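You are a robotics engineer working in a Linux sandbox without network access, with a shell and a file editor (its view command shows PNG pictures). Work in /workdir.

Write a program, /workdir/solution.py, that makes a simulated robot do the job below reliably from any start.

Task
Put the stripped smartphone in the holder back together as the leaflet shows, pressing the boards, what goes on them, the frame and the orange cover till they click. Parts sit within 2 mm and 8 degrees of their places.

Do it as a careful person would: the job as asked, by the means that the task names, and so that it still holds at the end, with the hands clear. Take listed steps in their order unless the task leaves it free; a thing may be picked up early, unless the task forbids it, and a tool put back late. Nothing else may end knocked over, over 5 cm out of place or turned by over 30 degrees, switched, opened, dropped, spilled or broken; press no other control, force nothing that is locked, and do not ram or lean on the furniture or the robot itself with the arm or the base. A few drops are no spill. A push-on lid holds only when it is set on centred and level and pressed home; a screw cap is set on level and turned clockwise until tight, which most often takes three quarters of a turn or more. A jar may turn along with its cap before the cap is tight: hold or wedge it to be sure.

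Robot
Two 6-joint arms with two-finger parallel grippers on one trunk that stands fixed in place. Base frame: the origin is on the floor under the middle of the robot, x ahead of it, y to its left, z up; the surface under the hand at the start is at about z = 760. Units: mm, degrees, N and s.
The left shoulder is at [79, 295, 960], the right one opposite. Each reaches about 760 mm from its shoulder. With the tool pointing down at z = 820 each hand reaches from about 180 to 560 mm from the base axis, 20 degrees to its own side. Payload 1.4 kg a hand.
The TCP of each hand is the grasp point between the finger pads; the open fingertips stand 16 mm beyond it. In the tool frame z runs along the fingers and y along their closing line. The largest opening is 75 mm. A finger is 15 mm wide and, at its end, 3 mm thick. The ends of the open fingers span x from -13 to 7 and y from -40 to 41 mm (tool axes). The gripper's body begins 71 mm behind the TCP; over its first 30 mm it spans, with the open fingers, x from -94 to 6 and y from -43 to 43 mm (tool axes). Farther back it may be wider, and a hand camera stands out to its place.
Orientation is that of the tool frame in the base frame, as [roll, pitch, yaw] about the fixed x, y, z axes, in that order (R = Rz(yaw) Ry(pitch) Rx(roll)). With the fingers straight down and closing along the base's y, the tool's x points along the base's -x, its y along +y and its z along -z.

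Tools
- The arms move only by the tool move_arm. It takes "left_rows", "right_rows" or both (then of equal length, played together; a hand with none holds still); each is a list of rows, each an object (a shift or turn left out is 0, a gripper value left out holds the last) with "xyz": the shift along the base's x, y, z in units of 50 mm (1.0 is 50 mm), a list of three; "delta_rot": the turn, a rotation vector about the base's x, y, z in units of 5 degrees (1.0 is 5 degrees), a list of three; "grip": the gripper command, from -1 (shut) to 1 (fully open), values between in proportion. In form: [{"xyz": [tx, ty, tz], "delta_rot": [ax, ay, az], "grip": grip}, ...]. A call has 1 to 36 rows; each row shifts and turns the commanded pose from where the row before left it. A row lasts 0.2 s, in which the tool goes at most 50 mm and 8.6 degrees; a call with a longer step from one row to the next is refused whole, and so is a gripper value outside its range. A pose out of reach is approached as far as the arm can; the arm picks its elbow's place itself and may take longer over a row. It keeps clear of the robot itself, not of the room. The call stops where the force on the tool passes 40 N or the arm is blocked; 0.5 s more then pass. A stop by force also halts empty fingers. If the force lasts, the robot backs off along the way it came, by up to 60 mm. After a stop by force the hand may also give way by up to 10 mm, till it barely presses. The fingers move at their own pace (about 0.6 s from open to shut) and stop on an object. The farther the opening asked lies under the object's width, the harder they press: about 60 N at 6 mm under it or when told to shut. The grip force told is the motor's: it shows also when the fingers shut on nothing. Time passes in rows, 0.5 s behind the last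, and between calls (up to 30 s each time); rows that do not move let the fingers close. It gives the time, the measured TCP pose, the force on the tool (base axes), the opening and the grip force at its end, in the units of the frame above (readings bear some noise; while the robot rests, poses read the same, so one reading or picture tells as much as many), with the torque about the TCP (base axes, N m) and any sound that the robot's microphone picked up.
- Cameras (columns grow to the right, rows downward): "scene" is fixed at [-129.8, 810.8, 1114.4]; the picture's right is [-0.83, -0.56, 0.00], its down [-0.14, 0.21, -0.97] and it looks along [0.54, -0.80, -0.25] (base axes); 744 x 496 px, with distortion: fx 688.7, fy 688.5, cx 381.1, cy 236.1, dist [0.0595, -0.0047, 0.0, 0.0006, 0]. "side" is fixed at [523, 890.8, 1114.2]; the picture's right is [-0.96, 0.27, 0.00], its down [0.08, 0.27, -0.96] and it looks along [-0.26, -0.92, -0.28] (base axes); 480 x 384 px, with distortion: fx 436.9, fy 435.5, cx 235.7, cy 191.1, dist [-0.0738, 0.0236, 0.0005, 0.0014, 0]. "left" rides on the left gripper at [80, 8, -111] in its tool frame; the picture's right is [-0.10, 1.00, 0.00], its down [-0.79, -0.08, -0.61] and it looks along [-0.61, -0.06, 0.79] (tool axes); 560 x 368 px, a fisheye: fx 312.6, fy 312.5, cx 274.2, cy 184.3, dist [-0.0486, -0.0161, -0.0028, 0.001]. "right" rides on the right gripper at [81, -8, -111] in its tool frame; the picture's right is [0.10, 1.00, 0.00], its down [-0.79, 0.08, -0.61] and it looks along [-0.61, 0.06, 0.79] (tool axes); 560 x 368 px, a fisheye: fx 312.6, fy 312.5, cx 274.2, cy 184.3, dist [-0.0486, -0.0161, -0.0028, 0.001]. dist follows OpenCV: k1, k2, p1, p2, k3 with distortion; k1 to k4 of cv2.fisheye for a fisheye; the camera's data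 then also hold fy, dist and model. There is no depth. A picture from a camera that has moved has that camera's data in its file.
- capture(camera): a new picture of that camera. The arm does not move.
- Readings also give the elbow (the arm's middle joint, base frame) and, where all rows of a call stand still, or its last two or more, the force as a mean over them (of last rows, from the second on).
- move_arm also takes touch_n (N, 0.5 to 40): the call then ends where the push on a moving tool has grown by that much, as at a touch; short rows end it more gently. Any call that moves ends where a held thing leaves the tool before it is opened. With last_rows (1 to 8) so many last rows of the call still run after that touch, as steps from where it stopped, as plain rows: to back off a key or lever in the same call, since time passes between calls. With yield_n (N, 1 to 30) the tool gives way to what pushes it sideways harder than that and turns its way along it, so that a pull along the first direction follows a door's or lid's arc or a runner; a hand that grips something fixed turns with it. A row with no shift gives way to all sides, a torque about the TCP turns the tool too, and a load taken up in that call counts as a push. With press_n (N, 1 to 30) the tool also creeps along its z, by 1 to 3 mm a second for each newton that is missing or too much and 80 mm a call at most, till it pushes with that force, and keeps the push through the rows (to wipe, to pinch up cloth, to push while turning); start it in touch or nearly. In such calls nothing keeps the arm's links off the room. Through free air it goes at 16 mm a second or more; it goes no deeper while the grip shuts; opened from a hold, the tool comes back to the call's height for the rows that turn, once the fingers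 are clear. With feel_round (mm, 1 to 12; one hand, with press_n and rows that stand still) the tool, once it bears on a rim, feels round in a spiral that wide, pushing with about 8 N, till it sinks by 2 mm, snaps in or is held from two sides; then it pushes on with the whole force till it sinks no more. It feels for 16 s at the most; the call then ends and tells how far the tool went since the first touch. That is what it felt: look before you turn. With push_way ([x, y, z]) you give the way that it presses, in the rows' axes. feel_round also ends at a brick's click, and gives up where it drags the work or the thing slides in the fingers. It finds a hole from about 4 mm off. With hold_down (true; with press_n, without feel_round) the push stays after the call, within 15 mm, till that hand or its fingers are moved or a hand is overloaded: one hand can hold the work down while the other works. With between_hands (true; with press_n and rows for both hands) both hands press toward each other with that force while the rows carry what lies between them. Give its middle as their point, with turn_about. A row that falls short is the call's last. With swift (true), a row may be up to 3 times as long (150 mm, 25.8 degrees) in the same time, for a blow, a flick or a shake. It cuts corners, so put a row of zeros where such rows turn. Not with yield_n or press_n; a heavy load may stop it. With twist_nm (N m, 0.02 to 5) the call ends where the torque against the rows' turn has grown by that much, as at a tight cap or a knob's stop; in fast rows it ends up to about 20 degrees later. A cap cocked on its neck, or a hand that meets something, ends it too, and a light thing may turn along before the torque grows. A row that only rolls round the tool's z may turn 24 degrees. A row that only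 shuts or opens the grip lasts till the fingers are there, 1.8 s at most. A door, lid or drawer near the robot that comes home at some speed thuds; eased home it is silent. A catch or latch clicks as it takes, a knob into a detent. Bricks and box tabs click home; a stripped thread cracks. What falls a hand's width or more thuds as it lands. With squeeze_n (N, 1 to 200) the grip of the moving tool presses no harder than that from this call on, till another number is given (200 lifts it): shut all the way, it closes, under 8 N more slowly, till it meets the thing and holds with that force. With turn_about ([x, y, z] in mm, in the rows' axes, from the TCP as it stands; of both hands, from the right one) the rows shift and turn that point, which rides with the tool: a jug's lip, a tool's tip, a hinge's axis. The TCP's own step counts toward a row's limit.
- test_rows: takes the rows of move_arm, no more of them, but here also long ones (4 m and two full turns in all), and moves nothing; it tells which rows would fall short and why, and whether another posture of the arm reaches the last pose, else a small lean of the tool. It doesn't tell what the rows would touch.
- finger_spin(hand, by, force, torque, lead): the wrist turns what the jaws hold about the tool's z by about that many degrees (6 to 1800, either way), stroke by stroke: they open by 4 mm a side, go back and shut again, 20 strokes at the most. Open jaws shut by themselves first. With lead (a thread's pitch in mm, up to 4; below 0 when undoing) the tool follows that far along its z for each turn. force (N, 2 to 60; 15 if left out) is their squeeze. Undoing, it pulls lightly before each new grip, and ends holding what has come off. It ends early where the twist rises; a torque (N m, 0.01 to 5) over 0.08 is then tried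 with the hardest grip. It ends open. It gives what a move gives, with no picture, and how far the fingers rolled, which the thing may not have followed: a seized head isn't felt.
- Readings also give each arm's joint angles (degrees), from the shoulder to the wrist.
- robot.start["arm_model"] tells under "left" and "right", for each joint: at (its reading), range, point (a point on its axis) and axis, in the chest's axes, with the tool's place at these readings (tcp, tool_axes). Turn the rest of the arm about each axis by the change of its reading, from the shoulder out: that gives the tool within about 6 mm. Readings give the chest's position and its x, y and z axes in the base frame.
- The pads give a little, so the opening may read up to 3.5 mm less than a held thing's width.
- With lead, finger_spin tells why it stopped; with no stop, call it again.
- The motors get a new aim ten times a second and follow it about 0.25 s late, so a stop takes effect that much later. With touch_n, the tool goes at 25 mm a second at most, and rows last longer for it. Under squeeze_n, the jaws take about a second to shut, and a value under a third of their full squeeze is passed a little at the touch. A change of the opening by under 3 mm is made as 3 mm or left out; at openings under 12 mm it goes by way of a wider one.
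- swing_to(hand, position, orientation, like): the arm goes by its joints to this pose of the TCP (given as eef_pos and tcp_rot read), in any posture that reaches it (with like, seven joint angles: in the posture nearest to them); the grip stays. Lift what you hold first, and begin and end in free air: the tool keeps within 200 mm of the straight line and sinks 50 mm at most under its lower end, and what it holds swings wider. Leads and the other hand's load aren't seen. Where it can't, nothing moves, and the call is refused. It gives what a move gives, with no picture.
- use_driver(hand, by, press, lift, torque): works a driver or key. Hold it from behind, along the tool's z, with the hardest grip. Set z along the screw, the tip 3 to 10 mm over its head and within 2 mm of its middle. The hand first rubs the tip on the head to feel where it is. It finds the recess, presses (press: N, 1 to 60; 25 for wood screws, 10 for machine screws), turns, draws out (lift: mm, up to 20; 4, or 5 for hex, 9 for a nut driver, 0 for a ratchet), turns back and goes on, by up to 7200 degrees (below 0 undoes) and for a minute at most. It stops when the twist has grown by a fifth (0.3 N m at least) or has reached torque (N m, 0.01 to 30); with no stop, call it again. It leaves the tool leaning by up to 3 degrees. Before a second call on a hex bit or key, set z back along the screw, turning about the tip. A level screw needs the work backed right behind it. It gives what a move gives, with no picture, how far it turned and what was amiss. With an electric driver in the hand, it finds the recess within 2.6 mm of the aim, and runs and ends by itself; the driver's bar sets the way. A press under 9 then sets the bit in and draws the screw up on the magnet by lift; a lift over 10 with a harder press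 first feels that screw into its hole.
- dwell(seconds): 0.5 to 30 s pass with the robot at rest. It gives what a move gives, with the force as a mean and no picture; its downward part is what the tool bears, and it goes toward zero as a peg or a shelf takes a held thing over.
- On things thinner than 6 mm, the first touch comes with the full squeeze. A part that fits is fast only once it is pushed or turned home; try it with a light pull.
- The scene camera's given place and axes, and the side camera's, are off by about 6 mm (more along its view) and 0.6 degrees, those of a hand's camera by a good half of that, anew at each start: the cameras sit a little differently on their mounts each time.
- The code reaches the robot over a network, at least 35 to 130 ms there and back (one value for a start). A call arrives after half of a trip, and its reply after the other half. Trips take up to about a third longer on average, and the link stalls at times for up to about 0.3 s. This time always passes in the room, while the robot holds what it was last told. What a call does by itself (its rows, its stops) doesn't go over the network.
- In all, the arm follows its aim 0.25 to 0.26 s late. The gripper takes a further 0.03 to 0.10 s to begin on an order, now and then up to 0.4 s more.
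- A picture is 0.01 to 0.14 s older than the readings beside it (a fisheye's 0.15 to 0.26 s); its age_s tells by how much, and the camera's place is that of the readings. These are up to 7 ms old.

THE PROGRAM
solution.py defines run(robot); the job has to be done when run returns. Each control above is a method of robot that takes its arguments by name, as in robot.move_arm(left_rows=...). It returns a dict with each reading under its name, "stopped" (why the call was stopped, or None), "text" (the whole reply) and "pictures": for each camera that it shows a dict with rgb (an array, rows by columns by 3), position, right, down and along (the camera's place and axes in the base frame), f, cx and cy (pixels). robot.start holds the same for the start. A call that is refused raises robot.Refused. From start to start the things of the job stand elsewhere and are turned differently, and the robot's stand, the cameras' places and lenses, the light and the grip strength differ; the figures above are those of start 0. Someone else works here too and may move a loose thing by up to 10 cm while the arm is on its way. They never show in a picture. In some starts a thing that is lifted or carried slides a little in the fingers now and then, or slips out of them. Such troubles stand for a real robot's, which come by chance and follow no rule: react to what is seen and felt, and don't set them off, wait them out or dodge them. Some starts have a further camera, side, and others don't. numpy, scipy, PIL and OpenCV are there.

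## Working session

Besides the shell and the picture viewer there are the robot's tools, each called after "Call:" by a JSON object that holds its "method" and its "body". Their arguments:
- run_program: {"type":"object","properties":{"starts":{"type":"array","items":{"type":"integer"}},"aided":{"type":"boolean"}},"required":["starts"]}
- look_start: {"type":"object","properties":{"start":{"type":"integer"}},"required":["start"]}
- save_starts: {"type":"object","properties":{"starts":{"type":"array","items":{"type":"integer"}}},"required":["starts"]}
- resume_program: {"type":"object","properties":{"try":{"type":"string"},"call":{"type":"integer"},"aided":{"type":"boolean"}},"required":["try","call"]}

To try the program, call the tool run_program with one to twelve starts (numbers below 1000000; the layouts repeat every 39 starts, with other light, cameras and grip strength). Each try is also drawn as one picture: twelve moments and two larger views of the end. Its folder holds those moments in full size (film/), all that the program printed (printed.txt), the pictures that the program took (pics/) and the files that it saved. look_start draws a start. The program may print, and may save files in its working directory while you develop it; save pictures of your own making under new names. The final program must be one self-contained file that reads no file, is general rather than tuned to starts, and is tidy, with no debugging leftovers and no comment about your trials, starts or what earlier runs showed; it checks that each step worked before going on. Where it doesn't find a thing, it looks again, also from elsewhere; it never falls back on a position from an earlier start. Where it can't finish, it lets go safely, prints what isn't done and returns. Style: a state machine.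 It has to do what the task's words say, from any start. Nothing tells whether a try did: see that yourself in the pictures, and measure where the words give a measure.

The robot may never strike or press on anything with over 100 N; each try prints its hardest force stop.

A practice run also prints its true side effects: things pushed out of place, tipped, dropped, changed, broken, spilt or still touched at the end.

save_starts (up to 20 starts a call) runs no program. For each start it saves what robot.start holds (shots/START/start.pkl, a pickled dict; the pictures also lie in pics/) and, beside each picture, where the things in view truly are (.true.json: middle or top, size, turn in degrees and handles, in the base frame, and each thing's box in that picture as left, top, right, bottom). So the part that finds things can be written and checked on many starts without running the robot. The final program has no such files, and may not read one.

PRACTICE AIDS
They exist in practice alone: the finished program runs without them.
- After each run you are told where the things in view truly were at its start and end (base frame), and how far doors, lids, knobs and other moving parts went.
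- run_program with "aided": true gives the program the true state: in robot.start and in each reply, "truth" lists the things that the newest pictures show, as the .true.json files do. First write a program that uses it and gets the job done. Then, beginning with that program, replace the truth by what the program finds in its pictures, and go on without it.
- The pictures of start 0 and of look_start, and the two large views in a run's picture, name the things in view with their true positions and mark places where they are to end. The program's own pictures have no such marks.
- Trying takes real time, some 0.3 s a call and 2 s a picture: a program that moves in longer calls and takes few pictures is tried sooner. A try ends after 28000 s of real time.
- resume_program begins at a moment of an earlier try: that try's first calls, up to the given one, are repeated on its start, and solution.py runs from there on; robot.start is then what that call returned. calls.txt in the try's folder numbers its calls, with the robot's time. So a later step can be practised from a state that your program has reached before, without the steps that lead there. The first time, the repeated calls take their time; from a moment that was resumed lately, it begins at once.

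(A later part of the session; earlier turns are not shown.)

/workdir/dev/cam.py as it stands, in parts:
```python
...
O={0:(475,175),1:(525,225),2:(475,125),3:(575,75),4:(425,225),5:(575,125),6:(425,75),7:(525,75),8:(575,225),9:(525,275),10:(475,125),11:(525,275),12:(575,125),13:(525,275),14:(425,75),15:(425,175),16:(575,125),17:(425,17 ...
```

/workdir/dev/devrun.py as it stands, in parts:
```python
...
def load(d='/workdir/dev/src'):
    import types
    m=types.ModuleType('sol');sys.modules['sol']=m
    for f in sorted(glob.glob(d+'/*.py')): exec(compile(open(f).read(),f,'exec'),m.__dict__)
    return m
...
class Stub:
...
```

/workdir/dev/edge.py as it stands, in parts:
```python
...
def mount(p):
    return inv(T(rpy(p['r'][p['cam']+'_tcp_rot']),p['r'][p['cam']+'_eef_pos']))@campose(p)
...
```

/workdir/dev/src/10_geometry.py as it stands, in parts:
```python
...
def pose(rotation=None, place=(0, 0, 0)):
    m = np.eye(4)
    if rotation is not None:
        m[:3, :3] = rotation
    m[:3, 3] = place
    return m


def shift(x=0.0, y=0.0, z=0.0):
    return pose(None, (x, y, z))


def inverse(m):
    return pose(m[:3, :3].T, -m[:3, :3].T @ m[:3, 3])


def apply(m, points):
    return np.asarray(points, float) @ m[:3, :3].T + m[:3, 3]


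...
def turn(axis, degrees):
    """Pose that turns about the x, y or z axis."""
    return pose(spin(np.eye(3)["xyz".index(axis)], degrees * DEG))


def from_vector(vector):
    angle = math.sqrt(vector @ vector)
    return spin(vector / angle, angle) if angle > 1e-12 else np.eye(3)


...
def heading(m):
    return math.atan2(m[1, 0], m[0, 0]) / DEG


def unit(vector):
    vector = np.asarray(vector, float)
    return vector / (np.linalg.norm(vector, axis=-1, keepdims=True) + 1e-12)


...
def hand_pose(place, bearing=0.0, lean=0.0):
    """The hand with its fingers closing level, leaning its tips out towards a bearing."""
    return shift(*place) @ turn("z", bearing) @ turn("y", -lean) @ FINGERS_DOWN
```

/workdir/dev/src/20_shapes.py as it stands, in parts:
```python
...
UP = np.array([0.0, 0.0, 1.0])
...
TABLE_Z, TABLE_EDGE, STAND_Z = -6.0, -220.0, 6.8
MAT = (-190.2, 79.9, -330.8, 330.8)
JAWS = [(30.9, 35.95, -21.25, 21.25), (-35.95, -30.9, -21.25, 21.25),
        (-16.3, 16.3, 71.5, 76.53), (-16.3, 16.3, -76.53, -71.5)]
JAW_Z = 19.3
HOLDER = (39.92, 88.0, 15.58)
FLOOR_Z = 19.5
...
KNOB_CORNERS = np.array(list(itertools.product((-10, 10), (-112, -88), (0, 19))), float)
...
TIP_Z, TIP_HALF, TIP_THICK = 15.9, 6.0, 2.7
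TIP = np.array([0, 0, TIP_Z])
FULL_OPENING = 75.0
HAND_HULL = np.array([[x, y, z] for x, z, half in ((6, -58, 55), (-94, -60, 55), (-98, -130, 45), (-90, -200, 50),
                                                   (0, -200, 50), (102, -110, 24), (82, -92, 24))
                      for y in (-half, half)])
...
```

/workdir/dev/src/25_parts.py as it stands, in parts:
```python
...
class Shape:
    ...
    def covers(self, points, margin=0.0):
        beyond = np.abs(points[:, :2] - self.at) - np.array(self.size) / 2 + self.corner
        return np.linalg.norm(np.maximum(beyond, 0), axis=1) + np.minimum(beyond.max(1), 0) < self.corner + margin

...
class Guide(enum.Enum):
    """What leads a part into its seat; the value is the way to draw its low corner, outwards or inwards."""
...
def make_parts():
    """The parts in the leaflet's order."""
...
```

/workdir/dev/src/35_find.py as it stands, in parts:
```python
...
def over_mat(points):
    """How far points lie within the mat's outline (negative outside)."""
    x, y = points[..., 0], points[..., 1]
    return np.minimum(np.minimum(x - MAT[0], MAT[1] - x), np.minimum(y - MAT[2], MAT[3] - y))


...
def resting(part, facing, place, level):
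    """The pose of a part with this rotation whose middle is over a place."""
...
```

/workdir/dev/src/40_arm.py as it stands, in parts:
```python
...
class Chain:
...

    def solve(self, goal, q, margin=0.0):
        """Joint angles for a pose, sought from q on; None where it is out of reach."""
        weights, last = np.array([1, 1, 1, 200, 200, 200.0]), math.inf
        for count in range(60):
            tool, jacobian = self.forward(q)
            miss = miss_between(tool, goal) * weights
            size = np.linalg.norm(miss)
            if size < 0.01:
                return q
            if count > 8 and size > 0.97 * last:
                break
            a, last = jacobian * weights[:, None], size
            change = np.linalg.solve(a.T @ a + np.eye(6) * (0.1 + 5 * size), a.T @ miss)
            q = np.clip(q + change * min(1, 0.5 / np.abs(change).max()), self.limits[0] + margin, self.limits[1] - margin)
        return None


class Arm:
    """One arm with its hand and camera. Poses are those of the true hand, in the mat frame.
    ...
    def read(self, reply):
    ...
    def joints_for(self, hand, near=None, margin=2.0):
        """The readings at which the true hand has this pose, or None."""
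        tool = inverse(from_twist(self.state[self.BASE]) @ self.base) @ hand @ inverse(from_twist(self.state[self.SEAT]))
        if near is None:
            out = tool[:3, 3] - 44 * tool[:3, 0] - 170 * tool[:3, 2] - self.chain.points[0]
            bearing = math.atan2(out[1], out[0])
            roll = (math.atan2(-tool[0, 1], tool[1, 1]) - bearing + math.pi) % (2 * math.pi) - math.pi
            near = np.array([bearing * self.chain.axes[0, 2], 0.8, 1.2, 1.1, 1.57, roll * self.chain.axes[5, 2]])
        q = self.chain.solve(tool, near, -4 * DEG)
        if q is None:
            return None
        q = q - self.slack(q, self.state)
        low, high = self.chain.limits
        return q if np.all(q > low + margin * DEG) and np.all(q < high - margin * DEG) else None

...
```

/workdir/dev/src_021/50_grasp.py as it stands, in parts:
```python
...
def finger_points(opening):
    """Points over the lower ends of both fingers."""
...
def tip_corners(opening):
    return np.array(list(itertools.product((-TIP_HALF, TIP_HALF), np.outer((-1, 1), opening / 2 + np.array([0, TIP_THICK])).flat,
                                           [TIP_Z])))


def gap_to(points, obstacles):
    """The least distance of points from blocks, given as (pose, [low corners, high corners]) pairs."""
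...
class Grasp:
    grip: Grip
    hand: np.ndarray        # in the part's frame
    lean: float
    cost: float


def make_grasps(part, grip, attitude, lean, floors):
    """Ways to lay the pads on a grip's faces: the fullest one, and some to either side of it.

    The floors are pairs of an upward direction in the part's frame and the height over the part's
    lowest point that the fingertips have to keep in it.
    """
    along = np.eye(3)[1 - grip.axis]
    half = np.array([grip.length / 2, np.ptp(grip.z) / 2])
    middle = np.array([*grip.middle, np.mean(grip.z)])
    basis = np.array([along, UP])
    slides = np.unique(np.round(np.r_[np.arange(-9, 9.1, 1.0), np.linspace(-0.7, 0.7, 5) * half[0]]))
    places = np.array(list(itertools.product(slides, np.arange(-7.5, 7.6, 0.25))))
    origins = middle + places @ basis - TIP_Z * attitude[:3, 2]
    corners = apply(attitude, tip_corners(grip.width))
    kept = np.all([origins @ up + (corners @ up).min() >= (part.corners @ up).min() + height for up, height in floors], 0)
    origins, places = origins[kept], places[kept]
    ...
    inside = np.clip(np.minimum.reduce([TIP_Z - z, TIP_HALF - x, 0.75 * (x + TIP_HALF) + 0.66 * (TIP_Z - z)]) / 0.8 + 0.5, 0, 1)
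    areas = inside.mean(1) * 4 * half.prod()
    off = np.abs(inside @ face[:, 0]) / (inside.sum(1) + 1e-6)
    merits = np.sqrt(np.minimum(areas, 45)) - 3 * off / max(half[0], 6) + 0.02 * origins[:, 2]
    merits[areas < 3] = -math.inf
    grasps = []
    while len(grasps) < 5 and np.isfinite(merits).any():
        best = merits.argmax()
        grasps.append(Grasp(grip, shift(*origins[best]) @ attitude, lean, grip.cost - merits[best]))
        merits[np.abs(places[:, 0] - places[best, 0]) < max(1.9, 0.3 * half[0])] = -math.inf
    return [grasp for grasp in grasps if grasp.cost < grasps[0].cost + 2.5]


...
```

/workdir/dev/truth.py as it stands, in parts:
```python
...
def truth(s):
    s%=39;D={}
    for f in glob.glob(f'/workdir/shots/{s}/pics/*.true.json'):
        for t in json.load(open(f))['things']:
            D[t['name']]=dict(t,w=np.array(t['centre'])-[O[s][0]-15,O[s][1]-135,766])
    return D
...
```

```bash
cd /workdir/dev; python3 - <<'EOF'
def sub(f,a,b,n=1):
    s=open('/workdir/dev/src/'+f).read(); assert a in s,(f,a); open('/workdir/dev/src/'+f,'w').write(s.replace(a,b,n))
s=open('src/40_arm.py').read()
a=s.index('        if near is None:\n            out =');b=s.index('        if q is None:\n            return None')
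s=s[:a]+'''        guess = self.chain.guess(tool)
        q = None if guess is None else self.chain.solve(tool, guess if near is None else near, -4 * DEG)
'''+s[b:]
open('src/40_arm.py','w').write(s)
sub('40_arm.py','''    def solve(self, goal, q, margin=0.0):''','''    def guess(self, goal):
        """Rough joint angles for a pose; None where the arm is too short for it."""
        upper, fore = np.linalg.norm(np.diff(self.points[1:4], axis=0), axis=1)
        shoulder = self.points[1] - self.points[0]
        x, y, z = apply(goal, WRIST) - self.points[0]
        bearing = math.atan2(y, x)
        pitch = math.atan2(goal[0, 2] * math.cos(bearing) + goal[1, 2] * math.sin(bearing), -goal[2, 2])
        out = math.hypot(x, y) - math.hypot(*shoulder[:2]) - WRIST_LINK * math.sin(pitch)
        up = z - shoulder[2] + WRIST_LINK * math.cos(pitch)
        span = math.hypot(out, up)
        if span > upper + fore + 2:
            return None
        bend = max(0.25, 2 * math.acos(min(1.0, span / (upper + fore))))
        raised = math.atan2(out, up) - bend / 2
        roll = (math.atan2(-goal[0, 1], goal[1, 1]) - bearing + math.pi) % (2 * math.pi) - math.pi
        return np.array([bearing * self.axes[0, 2], raised, bend + 0.25, math.pi - pitch - raised - bend - 0.25,
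                         math.pi / 2, roll * self.axes[5, 2]])

    def solve(self, goal, q, margin=0.0):''')
sub('20_shapes.py','''FULL_OPENING = 75.0
''','''FULL_OPENING = 75.0
WRIST, WRIST_LINK = np.array([-44, 0, -166.3]), 74.0      # where the last two axes meet, and how far behind the one before lies
''')
sub('50_grasp.py','''    lean: float
    cost: float

''','''    cost: float
    bearing: float
    lean: float
    laying: tuple = None    # the hand's leans as it lets go of the part, and once the part has settled

''')
sub('50_grasp.py','''def make_grasps(part, grip, attitude, lean, floors):''','''def make_grasps(part, grip, bearing, lean, floors):''')
sub('50_grasp.py','''    along = np.eye(3)[1 - grip.axis]
''','''    attitude, along = hand_pose((0, 0, 0), bearing, lean), np.eye(3)[1 - grip.axis]
''')
sub('50_grasp.py','''Grasp(grip, shift(*origins[best]) @ attitude, lean, grip.cost - merits[best])''','''Grasp(grip, shift(*origins[best]) @ attitude, grip.cost - merits[best], bearing, lean)''')
s=open('src/50_grasp.py').read()
s=s[:s.index('LEANS = ')]+'''BEARINGS = ((90, -90), (0, 180))      # of a hand that closes along a part's x, or along its y
LEAN_LIMITS = (-33, 40)


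@functools.cache
def upright_grasps(part):
    """The grasps with which a part can be set on its seat."""
    return [grasp for grip in part.grips for bearing in BEARINGS[grip.axis] for lean in (-30, -15, 0, 10, 20, 30, 38)
            for grasp in make_grasps(part, grip, bearing, lean, [(UP, grip.floor)])]


def quarter_turns(placed):
    """How many quarter turns a part is from upright."""
    return round(math.acos(np.clip(placed[2, 2], -1, 1)) / (90 * DEG))


@functools.cache
def moving_grasps(part, up):
    """Grasps for laying a part down elsewhere, on the same face or a quarter turn nearer to upright."""
    grasps = []
    for grip in part.grips:
        floor = 1.0 if part.small else grip.floor
        for bearing in BEARINGS[grip.axis] if abs(up[grip.axis]) < 0.5 else ():
            x, _, z = apply(turn("z", -bearing), up)
            lies = math.atan2(-x, z) / DEG
            face = 90 * round(lies / 90)
            ends = {face, 0} if abs(face) < 180 else {face, face - 90, face + 90}
            for end, lean in itertools.product(ends, (LEAN_LIMITS[0], -15, 0, 15, 30, LEAN_LIMITS[1])):
                settled = lies + lean - end
                laid = float(np.clip(settled, *LEAN_LIMITS))
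                if abs(settled - laid) < 22:
                    later_up = (turn("z", bearing) @ turn("y", laid - lies - lean))[:3, 2]
                    found = make_grasps(part, grip, bearing, lies + lean, [(np.array(up), floor), (later_up, floor)])
                    extra = abs(settled - laid) / 8 + (abs(lean) + abs(laid)) / 50
                    grasps += [replace(g, cost=g.cost + extra, laying=(laid, settled)) for g in found[:1 if part.small else 3]]
    return sorted(grasps, key=lambda grasp: grasp.cost)
'''
open('src/50_grasp.py','w').write(s)
EOF
cat > src/60_plan.py <<'EOF'


# ---------------------------------------------------------------- what lies where

def block(x0, x1, y0, y1, z0, z1):
    return np.array([[x0, y0, z0], [x1, y1, z1]], float)


GROUND = np.array([block(*MAT, -20, 0), block(TABLE_EDGE, 600, -900, 900, -40, TABLE_Z)])
HOLDER_BLOCKS = np.array([block(-HOLDER[0], HOLDER[0], -HOLDER[1], HOLDER[1], 0, HOLDER[2]), KNOB_CORNERS[[0, -1]],
                          block(-29.5, 29.5, -70, 70, 0, FLOOR_Z), *[block(*jaw, 0, JAW_Z) for jaw in JAWS]])


class Bench:
    """What is known of the parts' places."""

    def __init__(self):
        self.parts = make_parts()
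        self.poses = {}
        self.stands = {}        # where parts were found on their stands
        self.seated = []
        self.holder = np.eye(4)

    def seat(self, part):
        return (self.seat(part.on) if part.on else self.holder) @ part.seat

    def note(self, part, placed):
        if part.on_stand:       # it is laid out the way round in which it goes in
            placed = min((placed @ symmetry for symmetry in part.turns()), key=lambda p: abs(heading(p)))
            if abs(placed[2, 3] - STAND_Z) < 1:
                self.stands[part] = placed
        self.poses[part] = placed

    def obstacles(self, without, near):
        """The things about a place that the fingers may meet."""
        things = [(np.eye(4), GROUND), (self.holder, HOLDER_BLOCKS)]
        for part, placed in self.stands.items():
            x, y = np.maximum(part.half - 2.5, 3)
            things.append((placed, np.array([block(-x, x, -y, y, -STAND_Z, -0.5)])))
        things += [(placed, part.blocks) for part, placed in self.poses.items() if part is not without]
        reach = 75 + without.radius / 2
        return things[:2] + [(placed, blocks) for placed, blocks in things[2:]
                             if np.linalg.norm(placed[:2, 3] - near[:2]) < np.abs(blocks[..., :2]).max() + reach]


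# ---------------------------------------------------------------- planning

CORNERS = np.array([(1, 1), (1, -1), (-1, 1), (-1, -1)], float)
HOVER = 22.0


def shortfall(part):
    """How far within its seat's corner a part's low corner is set down."""
    return {Guide.POCKET: np.minimum(2.6, 0.52 * part.half), Guide.LID: np.full(2, -1.9), Guide.NOTHING: np.zeros(2)}[part.guide]


def entry(part, way):
    """A part's pose over its seat, tipped so that one corner dips in a little way off its own corner of the seat."""
    if part.guide is Guide.POCKET:
        tilt = np.clip(1.1 / (2 * part.half - shortfall(part)), np.minimum(2.6 * DEG, 1.6 / part.half), 8 * DEG)
    else:
        tilt = np.array([4.0, 0.9]) * DEG * (part.guide is Guide.LID)
    corner = way * part.half
    tipped = pose(from_vector(np.array([-way[1] * tilt[1], way[0] * tilt[0], 0])))
    return shift(*(corner - way * shortfall(part))) @ tipped @ shift(*-corner)


def strain(q):
    """How badly a posture suits fine work."""
    return math.inf if q is None or q[2] < 16 * DEG else (max(0, 60 - q[2] / DEG) / 16) ** 2


@dataclass
class Hold:
    """An arm's way to hold a part."""
    arm: Arm
    grasp: Grasp
    cost: float
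    ways: list = None       # the corners by which it can then go into its seat, best first
    turned: np.ndarray = None       # the pose of the part as it is to be picked
    opening: float = 0.0
    laid: np.ndarray = None     # the part's pose where it is let go, if it is not to go to its seat
    settled: np.ndarray = None      # and after that

    @property
    def kind(self):
        return self.arm.name, self.grasp.grip.axis, self.grasp.bearing, round(self.grasp.lean / 10)


class Planner:
    """Chooses how to get one part to its seat, if need be by way of other places on the mat."""

    def __init__(self, bench, arms, part):
        self.bench, self.arms, self.part = bench, arms, part
        self.failures = Counter()
        self.holds = self.seat_holds()

    def seat_holds(self):
        """The holds with which the part can be put into its seat, best first."""
        part, goal, holds = self.part, self.bench.seat(self.part), []
        things = self.bench.obstacles(part, goal[:3, 3])[2:] if part.guide is not Guide.LID else []
        for grasp, arm in itertools.product(upright_grasps(part), self.arms):
            width = grasp.grip.width
            q = arm.reach(goal @ grasp.hand, width + 4)
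            if strain(q) == math.inf or arm.reach(shift(z=part.rim + 10) @ goal @ grasp.hand, width + 4, q) is None:
                continue
            room = gap_to(apply(goal @ grasp.hand, finger_points(width + 3)), things)
            ways = []
            for way in CORNERS:
                tipped = shift(z=0.8) @ goal @ entry(part, way)
                cost = strain(arm.reach(shift(z=part.rim + 3) @ tipped @ grasp.hand, width, q))
                if cost < math.inf:
                    gap = min(gap_to(apply(tipped @ grasp.hand, finger_points(width)), things),
                              gap_to(apply(tipped, part.skirt), things) + 0.7)
                    ways.append((cost + 2 * max(0, 1.5 - gap), len(ways), way))
            ways = sorted(ways)[:2] + [w for w in sorted(ways)[2:] if w[0] < min(ways)[0] + 2]
            if ways and room > -1:
                cost = grasp.cost + abs(grasp.lean) / 25 + strain(q) / 2 + np.mean([w[0] for w in ways[:2]])
                holds.append(Hold(arm, grasp, cost + 2 * max(0, 1 - room) + 2 * (len(ways) < 2), [w[2] for w in ways]))
        return sorted(holds, key=lambda hold: hold.cost)

    def blame(self, hold):
        """Makes a hold that has failed, and those like it, dearer."""
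        self.failures[hold.kind] += 1
        self.holds = sorted((replace(h, cost=h.cost + 1.5 * (h.kind == hold.kind)) for h in self.holds), key=lambda h: h.cost)

    def pick_cost(self, hold, placed, things=None):
        """What it costs to take the part as it lies with a hold, and how wide to open for it."""
        hand, width = placed @ hold.grasp.hand, hold.grasp.grip.width
        q = hold.arm.reach(hand, width + 10)
        if strain(q) == math.inf or hold.arm.reach(shift(z=HOVER) @ hand, width + 10, q) is None:
            return math.inf, 0
        things, best = things or self.bench.obstacles(self.part, placed[:3, 3]), (math.inf, 0)
        for spare in (10, 7, 4):
            opening = min(width + spare, FULL_OPENING)
            gap = gap_to(apply(hand, finger_points(opening)), things)
            best = min(best, (math.inf if gap < 0.2 else strain(q) + (10 - spare) / 4 + 1.5 * max(0, 1.4 - gap), opening))
            if gap > 1.4:
                break
        return best

    def picks(self, holds, placed, margin=0.0):
        """Those of these sorted holds that take the part as it lies, best first, down to a margin behind the best."""
        things, picks, least = self.bench.obstacles(self.part, placed[:3, 3]), [], math.inf
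        for hold in holds:
            if hold.cost > least + margin:
                break
            for symmetry in [np.eye(4)] if self.part.on_stand or hold.grasp.laying else self.part.turns():
                cost, opening = self.pick_cost(hold, placed @ symmetry, things)
                if cost < math.inf:
                    picks.append(replace(hold, cost=hold.cost + cost, turned=placed @ symmetry, opening=opening))
                    least = min(least, picks[-1].cost)
        return sorted(picks, key=lambda pick: pick.cost)

    def moves(self, placed):
        """Holds for laying the part down elsewhere, each with the quarter turns that it leaves to do."""
        moves = []
        for grasp, arm in itertools.product(moving_grasps(self.part, tuple(np.round(placed[2, :3], 2))), self.arms):
            hold = Hold(arm, grasp, grasp.cost)
            left = quarter_turns(hand_pose((0, 0, 0), 0, grasp.laying[1]) @ inverse(grasp.hand))
            moves.append((replace(hold, cost=hold.cost + 1.5 * self.failures[hold.kind]), left))
        return sorted(moves, key=lambda move: move[0].cost)

    def prospect(self, placed):
        """What it costs to go on from a pose."""
        turns = quarter_turns(placed)
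        holds = [hold for hold, left in self.moves(placed) if left < turns] if turns else self.holds[:16]
        picks = self.picks(holds, placed)
        return 20 * turns + (picks[0].cost if picks else 16)

    def free_places(self):
        """Handy places on the mat with room for the part: for either arm, and for both."""
        part, places = self.part, []
        grid = np.array(list(itertools.product(range(-170, 60, 20), range(-300, 301, 20), [3])), float)
        room = np.array([min(over_mat(at) + 6, gap_to(at[None], self.bench.obstacles(part, at)[1:])) for at in grid])
        cramped = np.where(room < min(part.half) + 12, math.inf, np.maximum(0, part.radius + 22 - room) * (4 if part.small else 2))
        spans = [np.abs(np.linalg.norm((grid - arm.shoulder)[:, :2], axis=1) - 380) for arm in self.arms]
        for costs in (np.max(spans, axis=0), *spans):
            costs = costs + cramped + 0.1 * np.abs(grid[:, 1])
            for _ in range(2):
                for place in places:
                    costs[np.linalg.norm(grid - place, axis=1) < 45] = math.inf
                if costs.min() < math.inf:
                    places.append(grid[costs.argmin()])
        return places

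    def lay_down(self, picks):
        """The best of these holds and places for laying the part down, or None."""
        part, best, prospects = self.part, None, {}
        for index, place in enumerate(self.free_places()):
            things = self.bench.obstacles(part, place)
            for pick, bearing in itertools.product(picks, range(0, 360, 30)):
                laid, settled = (resting(part, hand_pose((0, 0, 0), bearing, lean) @ inverse(pick.grasp.hand), place, 0.0)
                                 for lean in pick.grasp.laying or [pick.grasp.lean] * 2)
                key = index, tuple(np.round(settled[:3, :3], 1).flat)
                if best and pick.cost + prospects.get(key, -8) > best.cost:
                    continue
                outline = apply(settled, part.skirt[::3])
                if over_mat(outline).min() < 2 or gap_to(outline, things[1:]) < 5:
                    continue
                cost, opening = self.pick_cost(pick, laid, things)
                if cost < math.inf:
                    if key not in prospects:
                        prospects[key] = self.prospect(settled)
                    cost += pick.cost + prospects[key]
                    if not best or cost < best.cost:
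                        best = replace(pick, cost=cost, laid=laid, settled=settled)
        return best

    def next_move(self):
        """How to pick the part where it lies, and where to take it; None if there is no way."""
        placed = self.bench.poses[self.part]
        level = placed[2, 2] > math.cos((7 if self.part.small else 10) * DEG)
        direct = self.picks(self.holds, placed)[:1] if level else []
        if direct and direct[0].cost < self.holds[0].cost + 3.5:
            return direct[0]
        moves, picks = self.moves(placed), []
        for turns in range(3):
            found = self.picks([hold for hold, left in moves if left == turns], placed, 4)
            picks += list({pick.kind: pick for pick in found[::-1]}.values())[::-1][:6]
        staged = self.lay_down(picks)
        if direct and (not staged or direct[0].cost < staged.cost + 7):
            return direct[0]
        return staged

    def press_pose(self, placed):
        """The arm, and the pose of its hand, for pressing the part with the fingertips."""
        part, options = self.part, []
        things = self.bench.obstacles(part, placed[:3, 3])[2:] if part.guide is not Guide.LID else []
        top = max(s.z[1] for s in part.shapes if s.solid and s.covers(np.array([part.press_at + [0, part.press_opening / 2]]), 1)[0])
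        for arm, bearing, lean in itertools.product(self.arms, (0, 180) if part.press_opening else range(0, 360, 30),
                                                    (-15, 0, 10, 20, 30, 38)):
            point = TIP + [np.sign(lean) * TIP_HALF, 0, 0]
            hand = placed @ hand_pose((*part.press_at, top), bearing, lean) @ shift(*-point)
            q = arm.reach(shift(z=8) @ hand, part.press_opening)
            if strain(q) < math.inf:
                gap = gap_to(apply(hand, finger_points(part.press_opening)), things)
                cost = strain(q) + abs(lean) / 25 + 2 * max(0, 1.5 - gap) + np.ptp(q - arm.q) / 4
                options.append((cost, len(options), arm, hand, point))
        return min(options)[2:] if options else None


def viewpoints(arms, point, height):
    """Postures from which a hand's camera sees a point well, each with its cost and the way to the camera."""
    found = []
    for arm, swing, lean in itertools.product(arms, (0, -35, 35, -70, 70, -100, 100), (-20, 0, 15, 30, 40)):
        out = point - arm.shoulder
        hand = hand_pose(point, math.atan2(out[1], out[0]) / DEG + swing, lean) @ shift(-10, 0, -48)
        hand = shift(z=max(0, height + 14 - apply(hand, tip_corners(FULL_OPENING))[:, 2].min())) @ hand
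        q = arm.reach(hand)
        if strain(q) < math.inf:
            sight = unit(apply(hand, arm.mount[:3, 3]) - point)
            found.append((strain(q) / 8 + np.abs(q - arm.q).max() / 2 + 4 * max(0, 0.7 - sight[2]), arm, q, sight))
    return found
EOF
cat > t_plan.py <<'EOF'
from pre import *
from cam import O
def true_pose(part,TR):
    t=[t for n,t in TR.items() if n.endswith(part.name)][0]
    z=6.8 if part.on_stand else t['foot_top_z'][0]-766
    return shift(*t['w'][:2],z)@turn('z',t['yaw']+90),t['tilt']
def stub(s):
    st=pickle.load(open(f'/workdir/shots/{s}/start.pkl','rb'))
    arms=[Arm(devrun.Stub(st),n) for n in('left','right')]
    for a in arms:a.base=inverse(shift(O[s][0]-15,O[s][1]-135,766))
    b=Bench();TR=truth(s)
    for p in b.parts:
        q,tilt=true_pose(p,TR)
        if tilt>60: q=resting(p,q@turn('x',90 if tilt<130 else 180),q[:2,3],q[2,3])
        elif tilt>2: q=resting(p,q,q[:2,3],None)
        b.note(p,q)
    return arms,b
d=lambda h:h and (*h.kind,round(float(h.cost),1),h.opening)+(() if h.laid is None else('->',*h.settled[:2,3].round().tolist(),round(heading(h.settled)),quarter_turns(h.settled)))
if __name__=='__main__':
  for s in map(int,sys.argv[1:]):
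    arms,b=stub(s);print('start',s,O[s]);T=time.time()
    for p in b.parts:
        t=time.time();pl=Planner(b,arms,p);out=[]
        for k in range(5):
            h=pl.next_move();out.append(d(h))
            if not h or h.laid is None: break
            b.note(p,h.settled)
        if len(out)>1 or not h or h.cost>3: print(f'  {p.name:18}',len(pl.holds),*out,round(time.time()-t,1))
        b.poses[p]=b.seat(p)
    print('  time',round(time.time()-T))
EOF
(python3 t_plan.py 32 0 6 15 > /tmp/o1 2>&1 & python3 t_plan.py 3 11 22 30 >/tmp/o2 2>&1; wait); cat /tmp/o1 /tmp/o2
```

```text
start 32 (425, 75)
  headphone module   100 ('left', 0, 90, -2, -11.3, np.float64(17.9), '->', -130.0, 60.0, -90, 0) ('right', 0, 90, 0, -6.0, np.float64(17.9)) 3.6
  link strip         92 None 3.2
  time 43
start 0 (475, 175)
  main camera        99 ('left', 1, 180, -3, -12.7, np.float64(21.9), '->', -150.0, -40.0, 60, 0) ('left', 1, 0, 0, -6.4, np.float64(21.9)) 6.0
  time 40
start 6 (425, 75)
  headphone module   100 None 1.9
  time 34
start 15 (425, 175)
  vibration motor    100 None 2.0
  link strip         74 ('left', 0, 90, -4, -2.9, 17, '->', -110.0, -20.0, 150, 0) ('right', 0, 90, 0, 0.3, 17) 2.3
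  rear cover         54 ('right', 0, -90, 0, -14.3, np.float64(69.05), '->', -90.0, -180.0, 150, 0) ('left', 0, -90, 0, -7.1, np.float64(69.05)) 3.3
  time 33
start 3 (575, 75)
  loudspeaker        45 ('right', 0, -90, 1, -10.0, np.float64(21.9), '->', -150.0, 60.0, -150, 0) ('right', 0, -90, 0, -4.1, np.float64(21.9)) 3.7
  link strip         31 ('right', 0, 90, 4, 4.3, 17) 1.4
  mid frame          19 ('left', 0, 90, 0, -10.9, np.float64(65.6), '->', -90.0, 240.0, -30, 0) ('right', 0, 90, 4, -3.9, np.float64(65.6)) 4.0
  rear cover         18 ('right', 0, -90, 3, -11.6, np.float64(69.05), '->', -90.0, -200.0, 0, 0) ('right', 0, -90, -3, -5.8, np.float64(69.05)) 2.5
  time 24
start 11 (525, 275)
  wide camera        83 ('left', 0, -90, 9, 14.8, np.float64(20.0), '->', -172.0, -141.0, 120, 1) ('left', 0, -90, 6, -3.1, np.float64(20.0), '->', -170.0, -140.0, 90, 0) ('left', 0, 90, 0, -3.6, np.float64(20.0)) 7.3
  battery            59 ('right', 1, 0, 0, -13.7, np.float64(62.0), '->', -130.0, -140.0, 120, 0) ('left', 0, 90, 0, -6.9, np.float64(58.0)) 3.9
  link strip         74 ('left', 0, 90, -2, 3.2, 17) 2.4
  rear cover         51 ('right', 0, 90, 0, -14.3, np.float64(69.05), '->', -90.0, -180.0, -30, 0) ('left', 0, 90, 0, -7.2, np.float64(69.05)) 4.1
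  time 40
start 22 (575, 125)
  headphone module   18 None 1.1
  link strip         23 ('right', 0, -90, -3, 5.1, 17) 0.7
  rear cover         16 ('right', 0, 90, 0, -10.6, np.float64(69.05), '->', -150.0, -40.0, 0, 0) ('right', 0, -90, -3, -5.3, np.float64(69.05)) 3.5
  time 15
start 30 (625, 225)
  charging board     4 ('right', 1, 0, 4, -0.1, 17, '->', -150.0, -100.0, 0, 0) ('left', 1, 0, 4, -0.8, 17) 1.3
  wide camera        10 ('right', 0, 90, 4, -3.5, np.float64(20.0), '->', -170.0, -100.0, -90, 0) ('left', 1, 0, 3, -1.4, np.float64(20.0)) 1.2
  battery            5 ('right', 0, 90, 3, -3.9, np.float64(58.0), '->', -150.0, -100.0, -90, 0) ('left', 1, 0, 4, -1.5, np.float64(62.0)) 1.4
  link strip         0 ('left', 0, 90, -5, 13.0, 17, '->', -150.0, -100.0, 120, 0) ('left', 0, 90, 0, 12.1, 17, '->', -150.0, -40.0, -30, 0) ('left', 0, -90, 0, 12.1, 17, '->', -150.0, -40.0, 150, 0) ('left', 0, -90, 0, 12.1, 17, '->', -150.0, -40.0, 150, 0) ('left', 0, -90, 0, 12.1, 17, '->', -150.0, -40.0, 150, 0) 7.5
  mid frame          0 ('left', 0, -90, 2, 9.5, np.float64(65.6), '->', -150.0, -40.0, 0, 0) ('left', 0, -90, 0, 9.0, np.float64(65.6), '->', -110.0, 220.0, 90, 0) ('left', 0, -90, 0, 8.8, np.float64(65.6), '->', -110.0, 220.0, 90, 0) ('left', 0, -90, 0, 8.8, np.float64(65.6), '->', -110.0, 220.0, 90, 0) ('left', 0, -90, 0, 8.8, np.float64(65.6), '->', -110.0, 220.0, 90, 0) 6.7
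  rear cover         0 ('right', 0, 90, 0, 8.8, np.float64(69.05), '->', -90.0, -240.0, 30, 0) ('right', 0, 90, 0, 8.8, np.float64(69.05), '->', -90.0, -240.0, 30, 0) ('right', 0, 90, 0, 8.8, np.float64(69.05), '->', -90.0, -240.0, 30, 0) ('right', 0, 90, 0, 8.8, np.float64(69.05), '->', -90.0, -240.0, 30, 0) ('right', 0, 90, 0, 8.8, np.float64(69.05), '->', -90.0, -240.0, 30, 0) 5.4
  time 27
```

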